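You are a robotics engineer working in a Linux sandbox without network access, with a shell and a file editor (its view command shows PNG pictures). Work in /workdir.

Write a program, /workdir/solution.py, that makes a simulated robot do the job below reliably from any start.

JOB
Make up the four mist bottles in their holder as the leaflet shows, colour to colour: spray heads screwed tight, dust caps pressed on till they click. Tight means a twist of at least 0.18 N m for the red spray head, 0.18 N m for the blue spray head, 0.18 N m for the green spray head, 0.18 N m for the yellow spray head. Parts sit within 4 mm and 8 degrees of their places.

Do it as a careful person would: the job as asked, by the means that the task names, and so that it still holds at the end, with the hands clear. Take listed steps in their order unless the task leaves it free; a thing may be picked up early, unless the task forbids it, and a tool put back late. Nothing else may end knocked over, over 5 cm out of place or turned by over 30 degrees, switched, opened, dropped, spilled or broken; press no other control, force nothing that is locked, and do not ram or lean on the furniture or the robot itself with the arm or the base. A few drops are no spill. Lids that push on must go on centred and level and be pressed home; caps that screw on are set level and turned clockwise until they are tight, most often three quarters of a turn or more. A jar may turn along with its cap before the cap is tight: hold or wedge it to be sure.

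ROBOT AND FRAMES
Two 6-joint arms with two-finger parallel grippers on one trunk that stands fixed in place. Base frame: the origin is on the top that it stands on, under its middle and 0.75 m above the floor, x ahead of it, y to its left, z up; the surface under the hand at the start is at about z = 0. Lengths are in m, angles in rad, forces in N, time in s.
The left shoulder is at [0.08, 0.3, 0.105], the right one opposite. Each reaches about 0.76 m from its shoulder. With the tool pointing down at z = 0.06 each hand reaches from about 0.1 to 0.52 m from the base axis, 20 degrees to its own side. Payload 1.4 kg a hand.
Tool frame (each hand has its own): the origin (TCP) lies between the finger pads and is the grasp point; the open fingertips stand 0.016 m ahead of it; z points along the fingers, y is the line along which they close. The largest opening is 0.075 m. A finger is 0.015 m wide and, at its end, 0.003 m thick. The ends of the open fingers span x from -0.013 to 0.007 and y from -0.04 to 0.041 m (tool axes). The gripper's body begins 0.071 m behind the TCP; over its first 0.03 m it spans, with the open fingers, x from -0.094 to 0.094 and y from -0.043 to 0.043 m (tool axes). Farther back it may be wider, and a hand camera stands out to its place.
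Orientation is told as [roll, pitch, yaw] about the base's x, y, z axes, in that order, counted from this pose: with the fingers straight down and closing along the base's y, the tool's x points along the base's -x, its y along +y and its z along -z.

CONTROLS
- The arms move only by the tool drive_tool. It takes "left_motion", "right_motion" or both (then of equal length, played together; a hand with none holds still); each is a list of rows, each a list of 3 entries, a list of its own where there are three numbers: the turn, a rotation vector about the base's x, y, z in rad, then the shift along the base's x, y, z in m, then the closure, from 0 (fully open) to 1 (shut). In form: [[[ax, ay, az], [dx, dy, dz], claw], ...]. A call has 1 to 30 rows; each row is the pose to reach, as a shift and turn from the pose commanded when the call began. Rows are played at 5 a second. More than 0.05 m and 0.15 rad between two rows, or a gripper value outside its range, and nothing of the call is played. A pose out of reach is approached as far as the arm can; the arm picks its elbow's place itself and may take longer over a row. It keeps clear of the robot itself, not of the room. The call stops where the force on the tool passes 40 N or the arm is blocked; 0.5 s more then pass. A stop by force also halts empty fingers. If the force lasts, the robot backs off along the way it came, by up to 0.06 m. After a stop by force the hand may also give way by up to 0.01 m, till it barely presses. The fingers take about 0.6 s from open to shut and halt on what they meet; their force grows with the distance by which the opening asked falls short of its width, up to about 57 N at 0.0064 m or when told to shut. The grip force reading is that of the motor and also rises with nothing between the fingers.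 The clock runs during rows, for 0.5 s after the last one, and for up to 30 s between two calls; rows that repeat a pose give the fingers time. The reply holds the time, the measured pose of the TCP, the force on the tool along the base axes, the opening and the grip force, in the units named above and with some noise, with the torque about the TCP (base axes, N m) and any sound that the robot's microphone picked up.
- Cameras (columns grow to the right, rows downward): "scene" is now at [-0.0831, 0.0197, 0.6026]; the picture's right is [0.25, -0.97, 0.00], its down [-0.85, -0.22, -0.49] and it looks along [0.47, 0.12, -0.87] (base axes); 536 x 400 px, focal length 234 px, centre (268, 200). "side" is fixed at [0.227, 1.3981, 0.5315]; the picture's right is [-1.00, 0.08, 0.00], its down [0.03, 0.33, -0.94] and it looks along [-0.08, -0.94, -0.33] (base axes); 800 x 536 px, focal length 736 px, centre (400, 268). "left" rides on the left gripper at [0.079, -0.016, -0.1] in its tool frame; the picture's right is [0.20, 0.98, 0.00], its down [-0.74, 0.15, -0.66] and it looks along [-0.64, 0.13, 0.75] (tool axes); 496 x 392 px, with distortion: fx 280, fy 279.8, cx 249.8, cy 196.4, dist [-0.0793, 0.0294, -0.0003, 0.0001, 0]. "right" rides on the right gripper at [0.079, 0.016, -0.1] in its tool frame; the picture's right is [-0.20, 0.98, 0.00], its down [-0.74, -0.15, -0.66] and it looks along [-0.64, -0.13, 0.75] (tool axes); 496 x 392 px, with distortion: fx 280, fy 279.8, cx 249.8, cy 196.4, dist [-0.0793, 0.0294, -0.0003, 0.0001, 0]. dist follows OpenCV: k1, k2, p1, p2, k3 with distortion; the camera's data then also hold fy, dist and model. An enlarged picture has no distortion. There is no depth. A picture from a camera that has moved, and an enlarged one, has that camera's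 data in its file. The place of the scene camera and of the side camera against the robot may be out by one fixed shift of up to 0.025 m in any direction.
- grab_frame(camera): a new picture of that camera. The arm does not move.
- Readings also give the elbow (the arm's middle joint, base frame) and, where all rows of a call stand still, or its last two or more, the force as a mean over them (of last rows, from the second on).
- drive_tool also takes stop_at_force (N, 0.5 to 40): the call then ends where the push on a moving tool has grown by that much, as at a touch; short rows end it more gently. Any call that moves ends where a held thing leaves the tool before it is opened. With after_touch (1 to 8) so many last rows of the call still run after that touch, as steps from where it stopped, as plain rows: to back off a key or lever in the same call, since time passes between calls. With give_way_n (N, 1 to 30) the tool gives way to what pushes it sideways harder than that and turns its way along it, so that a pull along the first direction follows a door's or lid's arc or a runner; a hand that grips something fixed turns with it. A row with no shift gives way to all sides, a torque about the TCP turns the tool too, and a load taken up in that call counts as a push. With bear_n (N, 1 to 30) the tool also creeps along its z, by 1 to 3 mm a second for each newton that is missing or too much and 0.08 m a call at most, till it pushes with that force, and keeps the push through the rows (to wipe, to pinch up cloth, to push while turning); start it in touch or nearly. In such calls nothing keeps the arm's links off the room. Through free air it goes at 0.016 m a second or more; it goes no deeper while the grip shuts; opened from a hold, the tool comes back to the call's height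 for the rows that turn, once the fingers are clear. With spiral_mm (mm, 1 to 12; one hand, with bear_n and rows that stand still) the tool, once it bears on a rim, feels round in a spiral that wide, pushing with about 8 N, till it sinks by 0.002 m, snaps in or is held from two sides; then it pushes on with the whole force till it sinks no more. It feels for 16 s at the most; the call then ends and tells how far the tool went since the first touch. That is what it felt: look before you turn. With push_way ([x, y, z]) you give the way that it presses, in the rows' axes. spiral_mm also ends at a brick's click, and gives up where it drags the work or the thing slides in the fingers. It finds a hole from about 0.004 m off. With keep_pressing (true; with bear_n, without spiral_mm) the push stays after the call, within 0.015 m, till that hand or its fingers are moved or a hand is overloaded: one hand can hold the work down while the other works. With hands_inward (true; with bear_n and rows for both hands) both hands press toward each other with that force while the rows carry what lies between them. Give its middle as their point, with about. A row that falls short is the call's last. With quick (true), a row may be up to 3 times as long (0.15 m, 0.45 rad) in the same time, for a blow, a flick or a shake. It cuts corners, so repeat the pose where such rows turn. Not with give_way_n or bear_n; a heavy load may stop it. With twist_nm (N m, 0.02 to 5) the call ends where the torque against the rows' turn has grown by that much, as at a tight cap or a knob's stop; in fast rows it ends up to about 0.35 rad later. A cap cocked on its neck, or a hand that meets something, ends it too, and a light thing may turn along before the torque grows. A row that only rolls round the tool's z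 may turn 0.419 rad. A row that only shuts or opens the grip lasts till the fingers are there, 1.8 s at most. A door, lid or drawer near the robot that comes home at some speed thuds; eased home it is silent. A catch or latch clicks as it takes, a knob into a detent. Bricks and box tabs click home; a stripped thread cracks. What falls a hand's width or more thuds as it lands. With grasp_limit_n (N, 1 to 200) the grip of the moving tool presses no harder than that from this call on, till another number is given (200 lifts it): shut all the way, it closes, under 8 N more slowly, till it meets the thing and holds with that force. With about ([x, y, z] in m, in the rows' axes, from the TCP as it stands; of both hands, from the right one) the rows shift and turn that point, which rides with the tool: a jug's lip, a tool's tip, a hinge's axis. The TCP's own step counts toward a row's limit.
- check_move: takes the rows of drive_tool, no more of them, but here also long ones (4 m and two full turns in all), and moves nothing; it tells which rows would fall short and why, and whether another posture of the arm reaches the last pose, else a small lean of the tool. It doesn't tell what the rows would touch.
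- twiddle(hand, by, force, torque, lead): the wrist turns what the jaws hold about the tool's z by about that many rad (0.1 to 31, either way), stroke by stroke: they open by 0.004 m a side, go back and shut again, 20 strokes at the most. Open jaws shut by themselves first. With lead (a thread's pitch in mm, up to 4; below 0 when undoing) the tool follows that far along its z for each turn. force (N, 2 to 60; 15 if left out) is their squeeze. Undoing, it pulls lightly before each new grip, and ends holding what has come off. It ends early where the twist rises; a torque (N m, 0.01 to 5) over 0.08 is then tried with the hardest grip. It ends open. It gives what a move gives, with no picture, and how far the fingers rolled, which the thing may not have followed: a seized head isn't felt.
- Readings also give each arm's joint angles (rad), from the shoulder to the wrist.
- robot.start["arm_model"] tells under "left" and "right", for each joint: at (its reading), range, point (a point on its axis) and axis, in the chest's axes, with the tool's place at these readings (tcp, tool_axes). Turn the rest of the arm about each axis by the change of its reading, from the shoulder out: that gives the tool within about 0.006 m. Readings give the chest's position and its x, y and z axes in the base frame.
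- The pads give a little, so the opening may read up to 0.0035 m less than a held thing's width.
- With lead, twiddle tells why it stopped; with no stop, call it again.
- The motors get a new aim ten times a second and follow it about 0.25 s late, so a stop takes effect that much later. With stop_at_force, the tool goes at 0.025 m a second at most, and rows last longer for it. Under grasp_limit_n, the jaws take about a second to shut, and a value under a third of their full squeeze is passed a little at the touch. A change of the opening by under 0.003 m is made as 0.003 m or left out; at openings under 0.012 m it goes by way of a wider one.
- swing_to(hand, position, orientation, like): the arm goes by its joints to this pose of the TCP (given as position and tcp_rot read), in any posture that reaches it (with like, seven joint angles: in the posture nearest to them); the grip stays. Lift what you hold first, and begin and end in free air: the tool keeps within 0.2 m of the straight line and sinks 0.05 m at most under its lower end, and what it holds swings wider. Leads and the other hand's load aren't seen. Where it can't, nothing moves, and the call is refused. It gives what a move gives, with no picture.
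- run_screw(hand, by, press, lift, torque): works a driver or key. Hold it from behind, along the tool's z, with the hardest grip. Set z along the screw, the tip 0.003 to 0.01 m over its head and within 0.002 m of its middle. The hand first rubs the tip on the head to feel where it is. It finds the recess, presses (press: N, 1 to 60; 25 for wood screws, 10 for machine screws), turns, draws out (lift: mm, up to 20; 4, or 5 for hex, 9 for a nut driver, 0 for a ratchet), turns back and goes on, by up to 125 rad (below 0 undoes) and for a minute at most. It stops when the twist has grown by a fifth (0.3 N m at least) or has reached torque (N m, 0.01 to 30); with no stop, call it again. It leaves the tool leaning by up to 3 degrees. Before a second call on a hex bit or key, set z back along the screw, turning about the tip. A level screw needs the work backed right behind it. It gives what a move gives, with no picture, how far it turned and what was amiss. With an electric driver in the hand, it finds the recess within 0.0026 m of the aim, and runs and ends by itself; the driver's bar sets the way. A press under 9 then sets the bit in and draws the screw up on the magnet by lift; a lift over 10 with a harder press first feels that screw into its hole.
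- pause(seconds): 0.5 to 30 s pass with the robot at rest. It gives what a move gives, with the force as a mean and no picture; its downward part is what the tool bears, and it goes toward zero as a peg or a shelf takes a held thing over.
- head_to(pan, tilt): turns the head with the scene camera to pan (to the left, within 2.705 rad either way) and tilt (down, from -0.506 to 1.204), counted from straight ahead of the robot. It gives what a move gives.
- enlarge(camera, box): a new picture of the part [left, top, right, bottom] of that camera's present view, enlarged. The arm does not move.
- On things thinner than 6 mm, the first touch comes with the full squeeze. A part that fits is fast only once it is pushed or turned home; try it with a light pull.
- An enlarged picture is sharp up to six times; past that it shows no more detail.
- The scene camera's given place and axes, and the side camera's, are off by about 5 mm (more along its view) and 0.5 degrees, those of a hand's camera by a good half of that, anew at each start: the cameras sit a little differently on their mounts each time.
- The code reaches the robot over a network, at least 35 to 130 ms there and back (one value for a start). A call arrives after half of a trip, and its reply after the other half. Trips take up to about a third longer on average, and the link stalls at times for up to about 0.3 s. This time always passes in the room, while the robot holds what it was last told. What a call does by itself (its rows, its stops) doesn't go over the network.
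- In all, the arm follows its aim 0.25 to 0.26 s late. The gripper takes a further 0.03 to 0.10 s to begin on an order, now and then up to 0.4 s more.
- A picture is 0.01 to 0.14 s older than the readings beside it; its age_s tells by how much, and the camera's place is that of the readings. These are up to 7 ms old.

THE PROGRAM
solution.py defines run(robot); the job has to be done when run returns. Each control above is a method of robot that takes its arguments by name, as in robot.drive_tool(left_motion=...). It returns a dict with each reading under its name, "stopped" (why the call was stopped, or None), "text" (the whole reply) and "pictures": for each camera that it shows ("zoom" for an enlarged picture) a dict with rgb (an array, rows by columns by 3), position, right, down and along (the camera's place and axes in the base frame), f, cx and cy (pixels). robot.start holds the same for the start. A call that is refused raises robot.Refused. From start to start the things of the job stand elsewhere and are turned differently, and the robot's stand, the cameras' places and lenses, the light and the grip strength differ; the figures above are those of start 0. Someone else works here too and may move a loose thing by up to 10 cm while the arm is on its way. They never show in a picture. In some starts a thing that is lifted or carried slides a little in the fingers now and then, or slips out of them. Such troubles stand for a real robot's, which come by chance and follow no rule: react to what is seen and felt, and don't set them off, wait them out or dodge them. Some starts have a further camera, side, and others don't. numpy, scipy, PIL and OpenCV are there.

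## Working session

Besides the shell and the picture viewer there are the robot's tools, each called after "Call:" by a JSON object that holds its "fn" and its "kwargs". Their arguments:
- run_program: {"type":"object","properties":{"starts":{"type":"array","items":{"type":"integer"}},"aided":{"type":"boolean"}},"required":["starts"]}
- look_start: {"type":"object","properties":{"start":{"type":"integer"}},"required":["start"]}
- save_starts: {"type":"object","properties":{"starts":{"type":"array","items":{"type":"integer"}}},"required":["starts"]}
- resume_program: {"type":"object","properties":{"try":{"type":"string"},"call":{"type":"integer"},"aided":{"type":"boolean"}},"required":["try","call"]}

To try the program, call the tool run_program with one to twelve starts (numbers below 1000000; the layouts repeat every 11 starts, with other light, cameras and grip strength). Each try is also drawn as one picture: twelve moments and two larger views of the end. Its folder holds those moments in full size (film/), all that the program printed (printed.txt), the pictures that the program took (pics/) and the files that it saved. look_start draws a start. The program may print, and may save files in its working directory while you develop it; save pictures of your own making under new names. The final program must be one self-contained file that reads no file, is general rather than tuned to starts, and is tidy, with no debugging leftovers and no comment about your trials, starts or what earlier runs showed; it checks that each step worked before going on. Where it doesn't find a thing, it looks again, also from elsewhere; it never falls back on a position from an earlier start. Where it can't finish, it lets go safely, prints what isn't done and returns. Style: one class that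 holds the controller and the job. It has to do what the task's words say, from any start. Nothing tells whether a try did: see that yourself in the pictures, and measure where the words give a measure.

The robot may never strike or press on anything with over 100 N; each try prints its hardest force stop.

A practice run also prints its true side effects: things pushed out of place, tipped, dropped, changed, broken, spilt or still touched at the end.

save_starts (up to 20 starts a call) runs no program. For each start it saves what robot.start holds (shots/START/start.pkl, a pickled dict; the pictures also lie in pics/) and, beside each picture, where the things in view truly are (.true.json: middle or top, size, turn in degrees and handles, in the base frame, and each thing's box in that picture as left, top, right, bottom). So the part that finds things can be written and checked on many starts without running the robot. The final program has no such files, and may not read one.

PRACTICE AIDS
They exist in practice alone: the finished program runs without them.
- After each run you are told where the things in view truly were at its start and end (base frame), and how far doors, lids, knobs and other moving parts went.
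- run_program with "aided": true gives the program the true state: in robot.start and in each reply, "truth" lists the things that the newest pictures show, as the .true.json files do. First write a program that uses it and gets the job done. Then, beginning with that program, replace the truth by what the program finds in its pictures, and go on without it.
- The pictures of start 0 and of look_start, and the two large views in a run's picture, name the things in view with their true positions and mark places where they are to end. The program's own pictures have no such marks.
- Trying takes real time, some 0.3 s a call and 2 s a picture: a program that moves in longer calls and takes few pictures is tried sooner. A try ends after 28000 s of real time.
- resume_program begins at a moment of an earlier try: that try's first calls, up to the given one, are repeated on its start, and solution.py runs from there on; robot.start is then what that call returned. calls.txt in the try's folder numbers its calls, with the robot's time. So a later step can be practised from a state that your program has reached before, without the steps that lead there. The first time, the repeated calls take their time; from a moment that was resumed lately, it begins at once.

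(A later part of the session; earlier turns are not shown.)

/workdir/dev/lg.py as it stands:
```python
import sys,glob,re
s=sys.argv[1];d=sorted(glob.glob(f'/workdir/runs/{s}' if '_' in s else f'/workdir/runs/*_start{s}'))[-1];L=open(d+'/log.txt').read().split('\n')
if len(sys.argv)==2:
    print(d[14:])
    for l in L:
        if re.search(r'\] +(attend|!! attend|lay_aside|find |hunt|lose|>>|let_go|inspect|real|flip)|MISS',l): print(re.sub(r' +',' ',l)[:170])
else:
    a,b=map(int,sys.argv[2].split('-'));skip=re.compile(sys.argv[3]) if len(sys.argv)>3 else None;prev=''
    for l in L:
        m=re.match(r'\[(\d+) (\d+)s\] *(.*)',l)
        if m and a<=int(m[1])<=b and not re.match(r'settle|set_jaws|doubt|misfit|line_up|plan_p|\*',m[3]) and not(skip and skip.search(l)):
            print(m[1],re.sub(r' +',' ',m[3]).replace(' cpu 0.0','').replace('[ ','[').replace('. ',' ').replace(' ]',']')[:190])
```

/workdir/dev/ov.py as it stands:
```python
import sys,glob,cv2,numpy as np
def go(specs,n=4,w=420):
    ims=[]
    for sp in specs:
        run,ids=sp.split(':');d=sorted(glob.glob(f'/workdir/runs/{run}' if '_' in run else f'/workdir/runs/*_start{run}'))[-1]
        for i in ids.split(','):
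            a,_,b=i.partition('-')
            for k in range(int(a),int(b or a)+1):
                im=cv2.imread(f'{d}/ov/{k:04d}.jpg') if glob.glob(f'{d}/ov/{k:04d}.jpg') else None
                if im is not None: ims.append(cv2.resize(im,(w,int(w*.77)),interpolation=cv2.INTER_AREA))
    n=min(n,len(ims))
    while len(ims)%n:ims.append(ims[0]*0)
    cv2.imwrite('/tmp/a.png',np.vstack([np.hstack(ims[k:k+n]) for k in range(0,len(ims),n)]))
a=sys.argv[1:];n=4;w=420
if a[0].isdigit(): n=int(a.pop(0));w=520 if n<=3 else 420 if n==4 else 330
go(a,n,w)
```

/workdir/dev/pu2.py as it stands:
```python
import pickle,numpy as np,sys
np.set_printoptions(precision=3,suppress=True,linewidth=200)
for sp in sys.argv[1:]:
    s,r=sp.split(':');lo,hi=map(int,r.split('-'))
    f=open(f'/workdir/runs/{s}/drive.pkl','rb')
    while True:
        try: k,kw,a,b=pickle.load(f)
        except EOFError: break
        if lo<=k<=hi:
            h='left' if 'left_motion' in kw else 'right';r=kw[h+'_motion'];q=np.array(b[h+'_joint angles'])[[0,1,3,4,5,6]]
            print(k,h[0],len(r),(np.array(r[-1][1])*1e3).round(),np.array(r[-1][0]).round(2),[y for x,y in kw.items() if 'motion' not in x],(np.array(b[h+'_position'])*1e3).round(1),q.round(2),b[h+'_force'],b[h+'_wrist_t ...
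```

```bash
cd /workdir/dev; export PYTHONPATH=$PYTHONPATH:/workdir/dev:/workdir; python lg.py 047_start103 1-195 'route|^[0-9]+ (left|right) \[|->' | cut -c1-250 | head -120; ls ../runs/047_start103/ck | head -50; cat t20.py
```

```text
3 turn_head 0.7 0.95
5 turn_head -0.7 0.95
7 turn_head 0 0.95
9 find_large bottle holder [scene,scene,scene]
10 adopt scene bottle holder [266.9 51.1 0] ?
10 adopted #10 q0.97 [266.6 50.9 0] E[-7.3 -2 -0.5] 1d
10 find_large leaflet [scene,scene,scene]
11 adopt scene leaflet [499.3 98 0] ?
11 adopted #11 q0.97 [498.9 98.1 0.8] 
11 find_large tube rack [scene,scene,scene]
12 adopt scene tube rack [347.3 -307 0] ?
12 adopted #12 q0.94 [348.8 -306.1 -0] 
12 turn_head 0 0.95
15 adopt scene red spray head [371.8 -162.7 18.9] ?
15 adopted #15 q0.85 [366.7 -165.2 18.8] E[-6.5 -2.9 -0.2] 0d
16 adopt scene red dust cap [242.1 -175.8 11.6] ?
16 adopted #16 q0.92 [248.1 -172.7 11.6] E[-7.3 -3 -0.3] 0d
17 adopt scene red mist bottle [208.3 228.6 0] ?
17 adopted #17 q0.94 [229.9 253 0] E[-6.2 -2.9 -0.5] 0d
18 adopt scene blue dust cap [39.2 -158.9 11.6] ?
18 adopted #18 q0.91 [33.2 -158 11.6] E[-8 -2.3 -0.3] 1d
19 adopt scene blue spray head [475.1 -220.3 18.9] ?
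19 adopted #19 q0.89 [474 -217 18.9] E[-7.3 -4 -0.1] 1d
20 adopt scene blue mist bottle [380.8 31.1 0] ?
20 adopted #20 q0.93 [399.4 33.1 -0] E[-6.6 -3.8 -0.5] 0d
21 adopt scene green spray head [154.8 35.2 18.9] ?
21 adopted #21 q0.84 [156.1 33.6 18.9] E[-7.9 -2.4 -0.1] 1d
22 adopt scene green mist bottle [159.1 394.3 0] ?
22 adopted #22 q0.93 [182 422.1 -0] E[-6.1 -2.8 -0.5] 0d
23 adopt scene yellow dust cap [90.9 -42.7 11.6] ?
23 adopted #23 q0.93 [88.4 -40.2 11.6] 
24 adopt scene yellow spray head [425.8 -50.8 18.9] ?
24 adopted #24 q0.90 [425.1 -53.7 18.9] E[-7.3 -4.4 -0] 0d
26 turn_head -0.7 0.95
29 turn_head 0.7 0.95
32 calibrate left
32 take_view left [0.27, 0.05, 0.02]  [bottle holder] .
34 see#34 left f262 0.3s ghe:0.96/2 yhe:0.96/1 yca:0.96/1 ho:0.82/1 ~rbo:0.38/0 bbo:0.92/2 | 
35 adopt left yellow mist bottle [134.3 100.5 0] ?
35 adopted #35 q0.92 [139.8 103.7 0.1] E[1.8 1.8 -0.4] 0d
35 take_view left [0.1, -0.03, 0.01]  [yellow dust cap] .
38 see#38 left f262 0.4s rhe:0.96/2 bhe:0.94/1 ghe:0.89/0 yhe:0.92/0 bca:0.98/0 yca:0.95/0 ho:0.89/1 bbo:0.77/1 ybo:0.93/1 ra:0.97/0 | 
40 adopt left green dust cap [150 -351.1 11.6] ?
40 adopted #40 q0.81 [150.6 -349.5 11.6] E[-1.8 -2.3 -0.4] 2d
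40 take_view left [0.27, 0.05, 0.02]  [bottle holder] .
43 see#43 left f262 0.3s rhe:0.96/0 ghe:0.98/0 yhe:0.94/0 rca:0.94/1 gca:0.94/1 yca:0.98/0 ho:0.79/0 rbo:0.89/0 bbo:0.96/0 ybo:0.91/1 ra:1.00/1 | 
43 take_view left [0.1, -0.03, 0.01]  [yellow dust cap] .
47 flip blue dust cap
47 see#47 left f262 0.2s ghe:0.94/1 rca:0.99/1 bca:0.99/0 gca:0.96/0 yca:0.87/4 ho:0.98/2 ybo:0.91/1 | 
47 calibrate right
49 take_view right [0.11, -0.03, 0.01]  [yellow dust cap] .
51 see#51 right f262 0.3s ghe:0.82/3 bca:0.93/1 yca:0.95/1 ho:0.80/1 rbo:0.85/1 gbo:0.98/4 ybo:0.81/2 tu:0.95/0 | 
51 take_view right [0.37, -0.14, 0.01]  [red spray head] .
53 see#53 right f262 0.4s rhe:0.96/2 bhe:0.90/0 yhe:0.85/1 rca:0.95/1 ~bca:0.79/4 ho:0.79/1 bbo:0.68/2 ra:0.97/1 tu:0.93/1 tu:0.99/1 tu:0.99/1 | 
53 take_view right [0.27, 0.05, 0.02]  [bottle holder] .
55 see#55 right f262 0.3s ghe:0.83/1 yca:0.94/3 ho:0.86/0 rbo:0.85/2 bbo:0.82/1 gbo:0.81/4 ybo:0.83/1 | 
55 take_view right [0.24, -0.16, 0.01]  [red dust cap] .
57 see#57 right f262 0.4s rhe:0.95/1 ghe:0.75/2 yhe:0.95/0 rca:0.96/0 gca:0.91/4 yca:0.96/1 ho:0.83/0 bbo:0.85/3 ~ybo:0.51/1 ra:0.83/1 | 
58 hunt [red mist bottle,blue mist bottle,green mist bottle,yellow mist bottle,red spray head,blue spray head,green spray head,yellow spray head,red dust cap,blue dust cap,green dust cap,yellow
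58 make_out_ends bottle holder 1
58 attend red mist bottle
58 pick_up red mist bottle
58 gap 0.0749 0.0
60 see#60 left f262 0.2s ho:0.94/0 rbo:0.89/0 bbo:0.90/0 gbo:0.94/1 | rbo E[1.7 1.1 -0.4] 0d 
62 left [-0.1 0.1 0.7] [-0 -0 0.1] F [1.4, -1.6, 1.6]
63 see#63 left f636 0.1s ho:0.97/1 rbo:0.87/1 | rbo E[1.7 1.1 -0.4] 0d 
65 left [-0.1 0.2 -0.2] [0.2 0.2 0.2] F [1.6, -0.3, -0.2]
66 left [0 -0.3 0.6] [-0.1 0.1 -0.3] F [-0.4, -0.4, -0.3]
67 gap 0.0436 15.1
68 left [1.3 1.4 -0] [0 0 -0.] F [-0.1, 0.9, -1.4]
69 see#69 left f272 0.1s ho:0.96/0 rbo:0.84/1 bbo:0.97/1 gbo:0.95/0 | rbo E[2.5 1.9 0.3] 1d 
69 deliver red mist bottle
69 put_down left bottle holder [-114 0 5.]
71 see#71 left f262 0.3s rhe:0.98/1 bhe:0.91/0 yhe:0.89/0 ho:0.93/0 rbo:0.85/1 bbo:0.72/1 ra:0.95/0 tu:0.88/1 tu:0.90/3 ~tu:0.50/0 | rbo E[2.2 0.7 -0.6] 1d ho E[0.5 0.8 -0.3] 1d 
72 left [0.3 0 0.4] [-0.1 -0.4 0.7] F [2.1, -0.9, -0.3]
73 see#73 left f674 0.1s ho:0.94/1 rbo:0.78/3 | rbo E[1.8 1.3 -1] 1d ho E[0.5 0.8 -0.3] 1d 
77 left [-0.4 0.2 -0.9] [0 0.1 0.1] F [0.1, -0.6, -0.8]
80 left [-0.7 0 -0.2] [0.1 -0.3 -0] F [-3.0, 1.2, -2.4]
81 see#81 left f262 0.3s rhe:0.96/2 bhe:0.92/0 yhe:0.83/0 ho:0.89/1 rbo:0.84/0 bbo:0.84/1 ra:0.99/1 | rbo E[2.2 1.3 -0.1] 1d 
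81 release left bottle holder [-114 0 5.] [0.0, 0.0, 0.0, 0.02, 0.02, 0.0]
82 gap 0.0749 0.1
83 left [-0.5 1.1 0.6] [0.3 0.6 -0.1] F [-1.6, 1.4, -2.3]
84 see#84 left f428 0.3s rhe:0.99/1 bhe:0.89/0 yhe:0.98/0 ho:0.96/0 rbo:0.89/1 bbo:0.91/0 | rbo E[1.3 0.8 -0.4] 0d 
84 attend blue mist bottle
84 pick_up blue mist bottle
84 gap 0.0749 0.0
86 see#86 left f262 0.2s rhe:0.95/1 bhe:0.92/0 yhe:0.94/0 ~ho:0.76/0 bbo:0.91/0 ra:0.99/0 | bbo E[1.8 0.3 -0.4] 0d 
89 left [-0.2 0.4 -0.5] [0 0.1 0.4] F [0.1, -0.2, -1.5]
90 see#90 left f640 0.1s yhe:0.88/2 bbo:0.89/1 | bbo E[1.8 0.3 -0.4] 0d 
93 left [0.1 0.5 0.4] [-0 -0.1 -0] F [0.2, 0.3, 0.1]
95 left [-0.6 0.3 0] [0.1 -0.1 -0.1] F [-0.5, 0.5, -0.2]
96 gap 0.0446 17.2
97 left [0.6 0.3 1.2] [-0.1 -0.1 0] F [-2.8, 1.9, -2.2]
98 see#98 left f276 0.2s rhe:0.94/0 bhe:0.88/0 ~yhe:0.33/1 bbo:0.86/1 ra:0.99/1 | bbo E[2 0.2 0.2] 1d 
98 deliver blue mist bottle
98 put_down left bottle holder [-38 0 5.]
100 see#100 left f262 0.4s rhe:0.90/1 rca:0.97/0 gca:0.99/0 ho:0.94/1 rbo:0.95/0 bbo:0.87/0 ra:0.98/0 tu:0.87/4 tu:0.88/9 tu:0.98/1 | bbo E[0.7 1.2 -0.4] 1d ho E[0.4 0.7 -0.3] 1d 
103 left [-0.4 -0.2 -0.1] [0 -0.1 -0.1] F [-0.7, 0.5, 0.9]
104 see#104 left f701 0.2s ho:0.94/10 rbo:0.93/0 bbo:0.75/3 | bbo E[2.1 0.8 -0.3] 1d ho E[0.5 0.9 -0.4] 1d 
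106 left [0.5 0.3 0] [-0.2 -0.1 0.1] F [-0.3, 0.0, -1.3]
109 left [-0.3 -0 -1] [0.1 -0.1 0.2] F [-0.9, -0.8, 0.3]
110 see#110 left f262 0.4s bhe:0.98/0 ghe:0.97/4 rca:1.00/0 gca:0.98/1 ho:0.87/1 rbo:0.87/1 bbo:0.88/0 ra:1.00/0 | bbo E[1.5 0.2 -0.3] 1d 
110 release left bottle holder [-38 0 5.] [0.0, 0.0, 0.0, 0.02, 0.02, 0.0]
111 gap 0.0749 0.1
112 left [-0.4 -0.5 3.7] [0 0.2 -0.2] F [-0.3, -0.1, -0.6]
113 see#113 left f427 0.3s rhe:0.97/1 bhe:0.97/0 ~ghe:0.96/1 ~yhe:0.26/1 rca:0.95/0 ho:0.92/0 rbo:0.94/1 bbo:0.90/1 ra:1.00/0 | bbo E[0.8 1.4 -0.5] 0d 
113 attend green mist bottle
113 pick_up green mist bottle
113 gap 0.0749 0.1
116 see#116 left f262 0.1s gbo:0.88/1 | gbo E[2.6 2.4 -0.7] 0d 
117 left [0.3 -0.5 0.2] [-0 -0.3 -0.1] F [-1.2, -0.8, -1.5]
118 see#118 left f613 0.1s gbo:0.83/7 | gbo E[2.8 2.7 -0.8] 0d 
121 left [0 0.4 0.1] [0 0.2 -0.1] F [0.9, -0.4, 0.1]
124 left [-0.4 0.1 0.5] [0.2 -0.1 0.1] F [-0.5, -0.8, 0.3]
125 gap 0.0428 16.7
126 left [1.3 0.8 0.4] [0 -0 -0.1] F [-1.0, -0.3, -1.2]
127 see#127 left f265 0.1s gbo:0.77/1 | gbo E[2.5 2.1 0.9] 1d 
127 deliver green mist bottle
127 put_down left bottle holder [38 0 5.]
130 see#130 left f262 0.6s ~yhe:0.22/2 rca:0.96/0 gca:0.99/1 ho:0.88/1 bbo:0.96/2 gbo:0.86/8 ra:1.00/0 tu:0.91/1 tu:0.77/2 tu:0.75/5 | gbo E[1 0.9 0.1] 1d ho E[0.5 0.7 -0.5] 1d 
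end.pkl
last.pkl
miss176.pkl
miss181.pkl
miss213.pkl
miss215.pkl
miss216.pkl
miss223.pkl
miss229.pkl
miss245.pkl
miss250.pkl
miss258.pkl
miss259.pkl
miss266.pkl
miss267.pkl
miss290.pkl
miss291.pkl
miss336.pkl
miss337.pkl
miss342.pkl
miss386.pkl
miss446.pkl
miss449.pkl
miss485.pkl
miss490.pkl
miss537.pkl
miss542.pkl
miss543.pkl
miss550.pkl
miss551.pkl
miss554.pkl
miss555.pkl
t1056.pkl
t113.pkl
t1142.pkl
t1360.pkl
t143.pkl
t1544.pkl
t1587.pkl
t1702.pkl
t1800.pkl
t191.pkl
t242.pkl
t294.pkl
t338.pkl
t367.pkl
t399.pkl
t430.pkl
t465.pkl
t513.pkl
from tools import *
import sys
ims=[]
for f in sorted(glob.glob('/workdir/runs/032_start*/ck/miss*.pkl')+glob.glob('/workdir/runs/044_start*/ck/miss*.pkl')+glob.glob('/workdir/runs/044_start*/ck/last.pkl')):
    job=state(f);v=job.view
    v.arm=next((a for a in job.arms if a.name==v.name),None)
    w=[h for h in job.heads+job.bottles if h.known and h.parent is h.support and not h.done];T=[];ct=job.check_tipped
    def c(view,p,e):
        l=p.local;ct(view,p,e)
        if p.local is not l:T.append(p)
    job.check_tipped=c
    t0=time.time();s=job.see(v,w);dt=time.time()-t0
    for h in set(map(id,T+[x for x in w if x not in s and x.missed])):
        h=next(t for t in job.things if id(t)==h);a=job.misfit(h,job.goal(h));r=job.measure(v,h)
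        print(f.split('/')[3][-2:],f.split('/')[-1][:-4],v.name[0],h.name[0]+h.kind,'seen' if h in s else '-',f'{a[0]*1e3:.0f} {a[1]*1e3:.0f} {math.degrees(a[2]):.0f}',r and round(r.quality,2),f'{dt:.1f}s',end=' | ')
        if r and h.kind=='bottle':
            im=draw(v,[(f.split('/')[3][-2:]+f.split('/')[-1][4:-4],r)]);ims.append(cv2.resize(im,(330,254),interpolation=cv2.INTER_AREA))
sheet(ims,5)
```

```bash
cd /workdir/dev; export PYTHONPATH=$PYTHONPATH:/workdir/dev:/workdir; python lg.py 047_start103 130-216 'route|^[0-9]+ (left|right) \[|->' | cut -c1-250 | head -60; cat tools.py | head -60; cat ../src/z_log.py | sed -n 1,190p | cut -c1-200
```

```text
130 see#130 left f262 0.6s ~yhe:0.22/2 rca:0.96/0 gca:0.99/1 ho:0.88/1 bbo:0.96/2 gbo:0.86/8 ra:1.00/0 tu:0.91/1 tu:0.77/2 tu:0.75/5 | gbo E[1 0.9 0.1] 1d ho E[0.5 0.7 -0.5] 1d 
133 left [-0.2 -0.1 0.6] [-0 0.2 -0.3] F [0.5, -0.5, -0.9]
134 see#134 left f795 0.2s ~yhe:0.38/21 ho:0.96/1 bbo:0.89/0 gbo:0.72/8 | gbo E[1.3 0.7 -0.5] 1d ho E[0.6 0.7 -0.5] 1d 
138 left [0.9 -0.1 0] [-0.1 -0.1 0.2] F [-0.5, 0.8, -0.2]
139 left [-0.4 -0.5 0.2] [-0.1 -0.1 -0.1] F [-0.6, -0.4, -0.4]
140 see#140 left f262 0.5s ~yhe:0.44/19 rca:0.99/2 gca:0.99/1 ho:0.84/0 bbo:0.85/2 gbo:0.85/1 ra:0.99/1 ~tu:0.44/1 | gbo E[1.5 1.1 0.2] 1d 
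140 release left bottle holder [38 0 5.] [0.0, 0.0, 0.0, 0.02, 0.02, 0.0]
141 gap 0.0749 0.0
142 left [-2.3 0.7 -2.1] [0.1 0.4 -0.3] F [0.0, -0.8, -1.0]
143 see#143 left f461 0.3s bhe:0.97/0 ~yhe:0.24/2 rca:0.93/1 ho:0.90/0 bbo:0.87/0 gbo:0.90/1 ra:0.99/0 tu:0.82/5 tu:0.62/10 | gbo E[1.1 1.9 -0.4] 0d 
143 attend yellow mist bottle
143 pick_up yellow mist bottle
143 gap 0.0749 0.1
146 see#146 right f262 0.2s ho:1.00/0 rbo:0.92/1 bbo:0.83/1 gbo:0.87/1 ybo:0.78/2 | ybo E[0.7 1.3 -0.3] 0d 
148 left [0.1 0.1 0.1] [0 0 0.1] F [0.3, 1.0, -0.1]
149 see#149 right f660 0.1s ~ho:1.00/0 ybo:0.85/3 | ybo E[0.7 1.4 -0.3] 0d 
150 left [0.1 0.1 -0.4] [-0.2 -0 0.3] F [-0.5, 0.4, -0.1]
154 left [0 -0.7 -1] [-0.2 -0.1 -0] F [-0.6, -0.1, -0.6]
155 gap 0.045 16.7
156 left [-0.7 -1.2 3.2] [0.1 0.1 -0] F [0.0, -1.9, -0.8]
157 see#157 right f299 0.3s ho:1.00/0 rbo:0.88/1 bbo:0.88/1 ybo:0.72/1 | ybo E[1.7 2.3 0.1] 1d 
157 deliver yellow mist bottle
157 put_down right bottle holder [114 0 5.]
160 see#160 right f262 0.3s rhe:0.91/1 ~yhe:0.11/0 ho:0.97/2 rbo:0.82/0 bbo:0.82/0 gbo:0.89/1 ybo:0.84/0 | ybo E[0.5 0.1 -0.3] 1d ho E[0.6 0.5 -0.5] 1d 
162 left [-0.2 -0.5 -0.2] [-0 -0.1 -0.1] F [0.5, 1.4, -0.8]
163 see#163 right f760 0.1s ~yhe:0.10/0 ho:0.95/1 ybo:0.79/4 | ybo E[0.5 0.2 0.6] 1d ho E[0.6 0.4 -0.5] 1d 
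164 left [0.1 -0.6 0] [0.1 0.1 -0.1] F [0.5, 0.0, -0.5]
167 left [-4.7 -7.2 -10.4] [-2.4 1.9 -0.2] F [-3.6, -1.9, 17.6]
168 see#168 right f262 0.5s rhe:0.85/7 ~yhe:0.09/0 ~ho:0.60/4 rbo:0.88/8 bbo:0.94/1 gbo:0.92/1 ybo:0.81/4 | ybo E[1 0.4 0.8] 5d 
168 twist right .
170 see#170 right f262 0.5s rhe:0.85/1 ~yhe:0.11/0 ~ho:0.61/16 rbo:0.85/4 bbo:0.94/8 gbo:0.90/0 ybo:0.61/2 | ybo E[3.3 3 -2.6] 3d 
175 left [-3.8 -5.1 -4.5] [-1.5 1 0.1] F [0.4, -0.4, -1.3]
176 see#176 right f872 0.2s ~yhe:0.15/10 ~ho:0.34/9 ybo:0.60/3 | ybo E[2.5 2.4 -1.6] 2d ho E[4.4 9.7 -0.5] 0d MISS
177 see#177 scene f1592 0.3s ~rhe:0.71/0 ho:0.97/10 gbo:0.81/13 ybo:0.65/9 ~yhe:0.00/0 | ybo E[5.2 7.3 -2.2] 1d ho E[4.5 9.3 -0.5] 0d 
180 left [0.3 0.3 -0] [0.3 0 -0.3] F [-0.1, -1.2, -0.7]
181 see#181 right f750 0.4s ~yhe:0.35/16 ~ho:0.61/5 ybo:0.69/4 | ybo E[3.3 3.1 -1.3] 3d ho E[4.5 9.3 -0.5] 0d MISS
182 see#182 scene f1588 0.3s ~yhe:0.01/0 ho:0.93/4 gbo:0.82/1 ybo:0.64/2 | ybo E[5.3 6.8 -1.6] 1d ho E[4.6 9.3 -0.4] 0d 
184 left [-0.6 0.3 -0.2] [-0.1 -0 -0] F [0.5, 0.4, 0.2]
187 left [0.2 0.5 0.6] [0.1 -0.1 0.2] F [0.1, -0.5, -0.9]
188 see#188 right f262 1.2s rhe:0.85/2 ~ghe:0.81/1 ~yhe:0.13/0 ~ho:0.66/34 rbo:0.78/0 bbo:0.64/7 ~gbo:0.49/2 ybo:0.65/12 | ybo E[5 4.4 -0.1] 2d 
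188 release right bottle holder [114 0 5.] [0.0, 0.0, 0.0, 0.02, 0.02, 0.0]
189 gap 0.0749 0.0
190 left [0.3 -0.7 0.6] [-0.4 0.3 0.1] F [-0.3, -0.6, -0.5]
191 see#191 right f446 2.2s rhe:0.91/0 ~yhe:0.14/1 ~ho:0.62/3 rbo:0.87/4 bbo:0.65/8 ~gbo:0.53/8 ybo:0.66/14 | ybo E[2.4 3.1 -0.3] 1d 
191 attend dip tube
191 pick_up dip tube
192 gap 0.0299 0.0
195 see#195 right f262 0.2s ra:0.99/1 tu:0.85/13 tu:0.75/1 tu:0.80/1 tu:0.78/1 | tu E[-1.5 0.4 -0] 0d 
199 left [-0.3 0.4 2.5] [-0.1 -0.4 -0.3] F [0.2, 1.0, -0.7]
200 see#200 right f617 0.1s ra:0.99/1 tu:0.80/6 tu:0.86/3 tu:0.85/4 | tu E[-1.6 0.2 -0.3] 0d 
203 left [-0.5 -0.2 -0.4] [-0 0 0.2] F [-0.8, 0.1, 0.5]
207 left [0.1 0.4 -0.4] [-0 0.2 0.1] F [-1.0, 0.9, 1.6]
208 gap 0.0086 38.0
209 left [-2.7 -0.8 1.3] [0.1 -0.2 -0.6] F [-0.4, -0.1, -0.3]
210 see#210 right f394 0.1s tu:0.76/2 | tu E[-3.1 1.2 -0.3] 1d 
210 deliver dip tube
210 put_down right red mist bottle [0 0 19.]
213 see#213 right f262 0.1s tu:0.77/1 | tu E[-0.8 -1.8 -1.6] 1d rbo E[4.4 4.7 -0.2] 0d MISS
214 left [-0.2 -0.5 -0.1] [-0.1 0 -0] F [0.9, 1.4, 0.9]
215 see#215 right f472 0.1s tu:0.77/2 | tu E[-0.7 -2.1 -0.7] 1d rbo E[4.4 4.7 -0.2] 0d MISS
import pickle, numpy as np, cv2, math, json, glob, time
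from types import SimpleNamespace as NS
import core as C
from core import *
np.set_printoptions(precision=3,suppress=True,linewidth=180)
LEN={'bottle':.135,'tube':.132,'head':.044,'cap':.030,'holder':.039}
def kindof(t):
    n=t['name']
    for k in ('holder','bottle','tube','head','cap'):
        if k in n: return k,(n.split()[0] if n.split()[0] in COLOURS else None)
def tframe(t):
    k,_=kindof(t);return pose(t['centre'])@turn(2,math.radians(t['yaw']))@turn(0,math.radians(t['tilt']))@pose((0,0,-LEN[k]/2))
def start(s): return pickle.load(open(f'/workdir/shots/{s}/start.pkl','rb'))
def draw(view,results,scale=1,img=None):
    im=np.clip(view.rgb,0,255).astype(np.uint8).copy()
    if scale!=1: im=cv2.resize(im,None,fx=scale,fy=scale,interpolation=cv2.INTER_CUBIC)
    for name,r in results:
        if r is None: continue
        px=(r.pixels if hasattr(r,'pixels') else project(view,carry(r.frame,r.edges[:,:3])))
        for p,g in zip((px+0.5)*scale-0.5,r.good):
            cv2.circle(im,(int(round(p[0]*4)),int(round(p[1]*4))),4,(0,255,0) if g>.5 else (255,0,255),-1,cv2.LINE_AA,2)
        p=px.mean(0)*scale;cv2.putText(im,f'{name} {r.quality:.2f}',(int(p[0])+8,int(p[1])),0,.38,(0,255,255),1)
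    return im
def sheet(ims,n,path='/tmp/a.png',w=None,h=None):
    w=w or max(i.shape[1] for i in ims);h=h or max(i.shape[0] for i in ims);o=[]
    for im in ims:
        c=np.zeros((h,w,3),np.uint8);a=im[:h,max(0,(im.shape[1]-w)//2):][:,:w];c[:a.shape[0],:a.shape[1]]=a;o.append(c)
    while len(o)%n:o.append(o[0]*0)
    cv2.imwrite(path,np.vstack([np.hstack(o[k:k+n]) for k in range(0,len(o),n)])[...,::-1])
def undist(p):
    if 'dist' not in p or p['dist'] is None: return p
    K=np.array([[p['f'],0,p['cx']-.5],[0,p['fy'],p['cy']-.5],[0,0,1]]);K2=K.copy();K2[1,1]=p['f']
    return dict(p,rgb=cv2.undistort(p['rgb'],K,np.array(p['dist']),None,K2))
def rackframe(L):
    T=np.array([t['centre'] for t in L if 'tube' in t['name']]);c=T.mean(0);d=np.linalg.svd((T-c)[:,:2])[2][0]
    return pose((c[0],c[1],0))@turn(2,math.atan2(d[1],d[0]))
def fromtruth(job,L,sig=(.0005,.0005,.0003,.005,.005,.01)):
    out={}
    for t in L:
        k,c=kindof(t);th=job.add_thing(k,c);job.put(th,None,tframe(t),sig);th.truth=tframe(t)
    th=job.add_thing('rack',None);job.put(th,None,rackframe(L),sig);th.truth=th.local.copy()
from PIL import Image
NONE=np.zeros((0,FACETS+2,4))
def load(f):
    p=json.load(open(f));p['rgb']=np.array(Image.open(f[:-5]+'.png').convert('RGB'));return p
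def rundir(s): return sorted(glob.glob(f'/workdir/runs/*_start{s}' if '_' not in str(s) else f'/workdir/runs/{s}'))[-1]
def state(path,robot=None):
    job=MistBottleJob.__new__(MistBottleJob);job.__dict__.update(pickle.load(open(path,'rb')));job.robot=robot
    for t in job.things:
        t.form=SHAPES[t.kind]
        if getattr(t,"usual",True): t.way=STYLES.get(t.kind)
    job.stacks=list(map(list,job.stacks))
    for v in job.lenses.values(): v.rgb=np.zeros(v.rgb,np.float32)
    if hasattr(job,'view'): job.view.rgb=job.view.rgb.astype(np.float32)
    return job
def pic(d,n):
    ids=[int(l.split()[0]) for l in open(d+'/calls.txt') if 'enlarge' in l];fs=sorted(glob.glob(d+'/pics/*_zoom.json'),key=lambda f:int(f.split('/')[-1].split('_')[0]))
    return load(fs[ids.index(int(n)-1)-len(ids)])
def plots(sets,n=3,w=440,h=300,path='/tmp/a.png'):
    ims=[]


# ================================================================ DEV LOGGING
import os, time, pickle, traceback, json
import ctypes
    for _n in ('openblas_set_num_threads', 'openblas_set_num_threads64_', 'scipy_openblas_set_num_threads64_', 'scipy_openblas_set_num_threads'):
        try: getattr(ctypes.CDLL(_p), _n)(1)
        except Exception: pass
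cv2.setNumThreads(1)
np.set_printoptions(precision=1, suppress=True, linewidth=200)
_L = Record(f=open('log.txt', 'w'), depth=0, n=0, t=0.0, fits=[], truth=None, robot=None)
os.makedirs('ov', exist_ok=True); os.makedirs('ck', exist_ok=True)
def say(*a): print(f'[{getattr(_L.robot, "_n", 0)} {_L.t:.0f}s]', ' ' * _L.depth, *a, file=_L.f, flush=True)
def _short(a):
    if isinstance(a, Record): return getattr(a, 'name', '?')
    if isinstance(a, (list, tuple)) and a and isinstance(a[0], Record): return '[' + ','.join(map(_short, a)) + ']'
    if isinstance(a, np.ndarray): return str(a[:3, 3] * 1e3) if a.shape == (4, 4) else str(np.round(a, 2).tolist()) if a.size <= 6 else '.'
    if isinstance(a, float): return f'{a:.4g}'
    return str(a)[:60] if isinstance(a, (str, int, bool, type(None))) else '.'
def _wrap(name, after=None):
    if not hasattr(MistBottleJob, name): return
    f = getattr(MistBottleJob, name)
    def g(self, *a, **k):
        say(name, *map(_short, a)); _L.depth += 1; t0 = time.process_time()
        try: r = f(self, *a, **k)
        except Exception as e:
            say('!!', name, repr(e)[:200]); raise
        finally: _L.depth -= 1
        if after: after(self, r, time.process_time() - t0, *a)
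        return r
    setattr(MistBottleJob, name, g)
_LEN = {'bottle': .135, 'tube': .132, 'head': .044, 'cap': .030, 'holder': .039}
def _err(job, thing, truth):
    best = None
    for t in truth or ():
        if t['name'] == thing.name and thing.kind in _LEN:
            F = job.frame(thing); T = turn(2, math.radians(t['yaw'])) @ turn(0, math.radians(t['tilt']))
            d = (F[:3, 3] + F[:3, 2] * _LEN[thing.kind] / 2 - t['centre']) * 1e3; k = 0 if thing.kind == 'holder' else 2
            if best is None or np.linalg.norm(d) < best[0]: best = np.linalg.norm(d), f' E{d} {math.degrees(angle_between(F[:3, k], T[:3, k])):.0f}d'
    return best[1] if best else ''
def _tag(t): return (t.colour or ' ')[0].strip() + t.kind[:2]
_note = MistBottleJob.note
def note(self, reply):
    _L.t = reply['time_s']; _L.robot = self.robot
    for l in reply.get('text', '').split('\n'):
        if l.startswith(('heard', 'stopped')) or 'reach' in l or 'short' in l: say('  >>', l[:170])
    self_ = _note(self, reply); _L.last = reply
    return self_
MistBottleJob.note = note
_measure = MistBottleJob.measure
def measure(self, view, thing):
    r = _measure(self, view, thing)
    if r: _L.fits.append((thing, r, project(view, carry(r.frame, r.edges[:, :3])), sum(f[0] is thing for f in _L.fits)))
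    return r
MistBottleJob.measure = measure
def _flush():
    v = getattr(_L, 'view', None)
    if v is None: return
    im = np.clip(v.rgb, 0, 255).astype(np.uint8).copy()
    for thing, r, px, x in _L.fits[-40:]:
        for p, g in zip(px, r.good): cv2.circle(im, (int(p[0] * 4), int(p[1] * 4)), 3, (0, 255, 0) if g > .5 else (255, 0, 255), -1, cv2.LINE_AA, 2)
        p = px.mean(0); cv2.putText(im, f'{_tag(thing)}{r.quality:.2f}', (int(p[0]) + 8, int(p[1]) + 10 * int(x)), 0, .38, (0, 255, 255), 1)
    cv2.putText(im, f'{v.id} {v.name}', (4, 14), 0, .5, (255, 0, 0), 1)
    cv2.imwrite(f'ov/{v.id:04d}.jpg', im[..., ::-1]); _L.fits = []; _L.view = None
_shoot = MistBottleJob.shoot
def shoot(self, *a, **k):
    _flush(); v = _shoot(self, *a, **k); v.id = getattr(self.robot, '_n', 0); _L.view = v
    return v
MistBottleJob.shoot = shoot
def state(job): return {k: v for k, v in job.__dict__.items() if k not in ('robot', 'troubles')}
def dump(job, name, **more):
    for v in job.lenses.values(): v.layers = {}
    st = state(job); st['lenses'] = {k: Record(**dict(v.__dict__, rgb=v.rgb.shape)) for k, v in job.lenses.items()}
    forms = [t.form for t in job.things]
    for t in job.things: t.form = None
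    for t in job.things: t.usual = getattr(t, 'way', None) is STYLES.get(t.kind)
    pickle.dump(dict(st, **more), open(f'ck/{name}.pkl', 'wb'))
    for t, f in zip(job.things, forms): t.form = f
def restore(robot, path):
    job = MistBottleJob.__new__(MistBottleJob); job.__dict__.update(pickle.load(open(path, 'rb'))); job.robot = robot
    for t in job.things:
        t.form = SHAPES[t.kind]
        if getattr(t, 'usual', True): t.way = STYLES.get(t.kind)
    job.stacks = list(map(list, job.stacks)); job.troubles = (RuntimeError, ValueError, robot.Refused)
    if not hasattr(job, 'desk'): job.desk = np.array([[1., 0, -1]])
    for a in job.arms: a.__dict__.setdefault('lag', np.zeros(6)); a.__dict__.setdefault('barred', [])
    for t in job.things: t.__dict__.setdefault('missed', False)
    for v in job.lenses.values(): v.rgb = np.zeros(v.rgb, np.float32)
    return job
_see = MistBottleJob.see
def see(self, view, wanted=(), *a, **k):
    n = len(_L.fits); t0 = time.process_time()
    dump(self, 'last', view=Record(**dict(view.__dict__, layers={}, rgb=view.rgb.astype(np.float16))))
    seen = _see(self, view, wanted, *a, **k); out = []
    _L.fits[n:] = list({id(f[0]): f[:3] + (0,) for f in _L.fits[n:]}.values())
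    for thing, r, _, x in _L.fits[n:]:
        out.append(f'{"" if thing in seen else "~"}{_tag(thing)}{"+" * min(x, 2)}:{r.quality:.2f}/{r.surprise:.0f}')
    miss = [t for t in wanted if t not in seen]
    if miss: os.rename('ck/last.pkl', f'ck/miss{view.id}.pkl')
    say(f'see#{view.id}', view.name, f'f{view.f:.0f} {time.process_time() - t0:.1f}s', *out, '|', *[_tag(t) + _err(self, t, _L.truth) for t in wanted], 'MISS' * bool(miss))
    return seen
MistBottleJob.see = see
def LOGSTROKE(job, arm, head):
    r = _L.last; tr = _L.truth or ()
    say('  TQ', r[arm.name + '_wrist_torque'], 'F', r[arm.name + '_force'], f'z {head.local[2, 3] * 1e3:.1f}', [(t['yaw'], t['tilt'], t['centre'][2]) for t in tr if t['name'] in (head.name, head.suppo
def report(job):
    truth = None
    if _L.truth is not None:
        truth = _L.all
    for t in job.things:
        if t.kind != 'jaws': say('  *', t.name, (f'{job.frame(t)[:3, 3] * 1e3} sense {t.sense:.1f} on {_short(t.parent)}' + _err(job, t, truth)) if t.known else 'UNKNOWN')
    for a in job.arms: say('  *', a.name, 'off', job.errors[a.offsets] * 1e3, 'sag', job.errors[a.sag] * 1e3, 'mount', job.errors[a.mount] * 1e3, 'stand', job.errors[a.stand] * 1e3)
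    say('  * scene', job.errors[job.scene_slot] * 1e3)
def _adopted(self, r, dt, view, thing, frame, result):
    _L.fits.append((thing, result, project(view, carry(result.frame, result.edges[:, :3])), 0))
    say('  adopted', f'#{view.id} q{result.quality:.2f}', _short(self.frame(thing)), _err(self, thing, _L.truth))
def _settled(self, r, dt, arm, goal, *a):
    d = between(self.frame(arm), goal); say('  left', d[:3] * 1e3, np.degrees(d[3:]), 'F', _L.last[arm.name + '_force'])
def _jaws(self, r, dt, arm, *a): say('  gap', arm.gap, _L.last[arm.name + '_finger_force'])
def _result(self, r, dt, *a): say('  ->', *(map(_short, r) if isinstance(r, tuple) else [_short(r)]), f'cpu {dt:.1f}')
_wrap('adopt', _adopted); _wrap('settle', _settled); _wrap('set_jaws', _jaws)
_sj = MistBottleJob.set_jaws
def set_jaws(self, arm, gap, *a, **k):
    import sys
    fr = sys._getframe(1)
    if fr.f_code.co_name == 'stroke' and gap: LOGSTROKE(self, arm, fr.f_locals['head'])
    return _sj(self, arm, gap, *a, **k)
MistBottleJob.set_jaws = set_jaws
_route = MistBottleJob.route
def route(self, arm, goal):
    t0 = time.process_time(); r = _route(self, arm, goal); say('route', arm.name, _short(goal), len(r), f'legs cpu {time.process_time() - t0:.1f}'); return r
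MistBottleJob.route = route
_wrap('plan_relay', lambda s, r, dt, *a: say('  ->', f'{r.merit:.2f}', _short(r.frame), f'cpu {dt:.1f}'))
_wrap('plan_strokes', lambda s, r, dt, *a: say('  ->', r[0].name, f'lean {math.degrees(math.acos(-r[1][2, 2])):.0f} arc {len(r[2]) * 10 - 10} cpu {dt:.1f}'))
for _n in 'plan_pick plan_place plan_press doubt stroke misfit'.split(): _wrap(_n, _result)
for _n in ('hunt calibrate find_large flip pick_up put_down find recover screw press attend take_view deliver lay_aside release lose '
           'twist search_tube turn_head line_up let_go find_moved make_out_ends inspect').split(): _wrap(_n)
_attend = MistBottleJob.attend
def attend(self, part):
    dump(self, f't{getattr(self.robot, "_n", 0)}')
    return _attend(self, part)
MistBottleJob.attend = attend
_recover = MistBottleJob.recover
def recover(self):
    _L.fails = getattr(_L, 'fails', 0) + 1
    if _L.fails > DEV.get('maxfail', 99): raise OSError('enough')
    return _recover(self)
MistBottleJob.recover = recover
_tipped = MistBottleJob.check_tipped
def check_tipped(self, view, part, *a):
    n = len(_L.fits); l = part.local; _tipped(self, view, part, *a); q = [f[1].quality for f in _L.fits[n:]]; del _L.fits[n:]
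    if part.local is not l: say('TIPPED', part.name, f'{q[0]:.2f}->{max(q):.2f}', f'{math.degrees(angle_between(part.local[:3, 2], Z)):.0f}')
MistBottleJob.check_tipped = check_tipped
_tell = MistBottleJob.tell_ends
def tell_ends(self, view, thing, result):
    if thing.kind == 'cap' and _L.truth and thing.parent is None:
        e = _err(self, thing, _L.truth)
        if e and view.f / np.linalg.norm(result.frame[:3, 3] - view.pose[:3, 3]) > 700:
            with open('caps.pkl', 'ab') as f:
                px = project(view, carry(result.frame, thing.form.corners)); lo = px.min(0).astype(int).clip(0); hi = px.max(0).astype(int)
                pickle.dump(dict(rgb=view.rgb[lo[1]:hi[1], lo[0]:hi[0]].astype(np.float16), f=view.f, centre=view.centre - lo, pose=view.pose, frame=result.frame, screens=result.screens.astype(np.floa
    return _tell(self, view, thing, result)
MistBottleJob.tell_ends = tell_ends
class _Robot:
    def __init__(s, r): s.r = r
    def __getattr__(s, k):
        v = getattr(s.r, k)
        if k == 'drive_tool':
            def d(**kw):
                r = v(**kw); keep = lambda x: {a: b for a, b in x.items() if a.startswith(('left_', 'right_', 'stopped', 'time'))}
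                with open('drive.pkl', 'ab') as f: pickle.dump((getattr(s.r, '_n', 0), kw, keep(getattr(_L, 'last', {})), keep(r)), f)
                return r
            return d
        if k != 'enlarge': return v
        def f(**kw):
            r = v(**kw); _L.truth = r.get('truth'); _L.all = getattr(_L, 'all', []); names = {t['name'] for t in _L.truth or ()}
            _L.all = [t for t in _L.all if t['name'] not in names] + list(_L.truth or ())
            return r
        return f
DEV = json.load(open('/workdir/dev/opts.json'))
def run(robot):
    robot = _Robot(robot); t0 = time.time()
    try:
        if 'pictures' in robot.start and 'left' in (robot.start['pictures'] or {}): job = MistBottleJob(robot)
        else: job = restore(robot, DEV['resume']); job.note(robot.start) if 'time_s' in robot.start else None
        exec(open(DEV['do']).read() if DEV['do'].endswith('.py') else DEV['do'], dict(globals(), job=job, robot=robot))
    except Exception:
        say(traceback.format_exc()); print(traceback.format_exc()[-100:])
    _flush(); report(job); dump(job, 'end'); say('real', time.time() - t0, 'cpu', time.process_time())
```

```bash
cd /workdir/dev; export PYTHONPATH=$PYTHONPATH:/workdir/dev:/workdir; python ov.py 3 047_start103:160,163,168,170,176,177; python pu2.py 047_start103:161-176 | cut -c1-220; grep -n -i "truly\|side eff\|moved" ../runs/047_start103/printed.txt | head; ls ../runs/047_start103/
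```

```text
161 r 3 [ -4.   3. -20.] [ 0.01 -0.01  0.01] [] [270.1 -55.7 147.9] [ 0.84 -0.02  1.76  0.99  1.5  -0.09] [0.6, 1.5, 0.3] [-0.01, -0.01, 0.02] 
162 r 2 [ 2. -2. -0.] [-0. -0. -0.] [] [271.4 -56.8 148. ] [ 0.83 -0.02  1.76  0.99  1.5  -0.1 ] [0.5, 1.4, -0.8] [-0.01, -0.02, -0.03] 
164 r 2 [-1. -0. -0.] [-0.    0.   -0.05] [] [271.1 -56.7 148. ] [ 0.84 -0.02  1.76  0.99  1.52 -0.05] [0.5, 0.0, -0.5] [0.0, 0.03, 0.03] 
165 r 6 [ -0.  -0. -45.] [-0.    0.01 -0.  ] [] [273.7 -54.  120.3] [ 0.83 -0.04  1.9   0.83  1.52 -0.04] [-1.1, -0.2, 9.0] [-0.16, -0.07, -0.06] 
166 r 2 [ -3.  -3. -15.] [-0.03  0.03  0.01] [] [273.5 -53.9 119. ] [ 0.83 -0.04  1.91  0.83  1.52 -0.04] [-1.6, -1.2, 11.2] [-0.18, -0.06, -0.05] 
167 r 2 [ -2.  -3. -13.] [-0.03  0.02  0.  ] [] [275.7 -49.8 116.7] [ 0.84 -0.04  1.92  0.8   1.52 -0.04] [-3.6, -1.9, 17.6] [-0.26, -0.06, -0.07] 
169 r 19 [-1.  0. -2.] [ 0.11 -0.07  0.  ] [] [272.8 -52.7  98.2] [ 0.83 -0.11  2.09  0.62  1.51 -0.04] [-1.8, -0.9, 9.1] [-0.09, 0.01, -0.04] 
171 r 4 [-1. -0. 50.] [ 0.01 -0.01  0.  ] [] [263.2 -60.9 119.5] [ 0.84 -0.11  1.98  0.8   1.5  -0.04] [-0.5, 0.4, -2.8] [0.13, -0.06, -0.01] 
172 r 3 [ 6.  4. 25.] [ 0.05 -0.05  0.  ] [] [267.2 -60.9 140.2] [ 0.83 -0.13  1.92  0.84  1.5  -0.06] [-1.2, 0.5, -2.8] [0.07, -0.02, 0.0] 
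173 r 2 [1. 4. 3.] [ 0.03 -0.02 -0.01] [] [267.1 -60.3 142.9] [ 0.83 -0.15  1.94  0.83  1.5  -0.06] [0.4, 0.3, -2.1] [-0.01, -0.03, -0.03] 
174 r 2 [1. 4. 2.] [ 0.02 -0.01  0.  ] [] [267.  -59.8 143. ] [ 0.83 -0.15  1.94  0.82  1.5  -0.05] [-0.7, -0.4, -2.2] [-0.03, 0.06, -0.01] 
175 r 2 [4. 4. 2.] [ 0.01 -0.   -0.  ] [] [272.7 -52.1 149.5] [ 0.83 -0.15  1.93  0.79  1.5  -0.05] [0.4, -0.4, -1.3] [-0.07, 0.0, 0.01] 
calls.txt
caps.pkl
ck
drive.pkl
film
film.png
log.txt
ov
pics
printed.txt
solution.py
```

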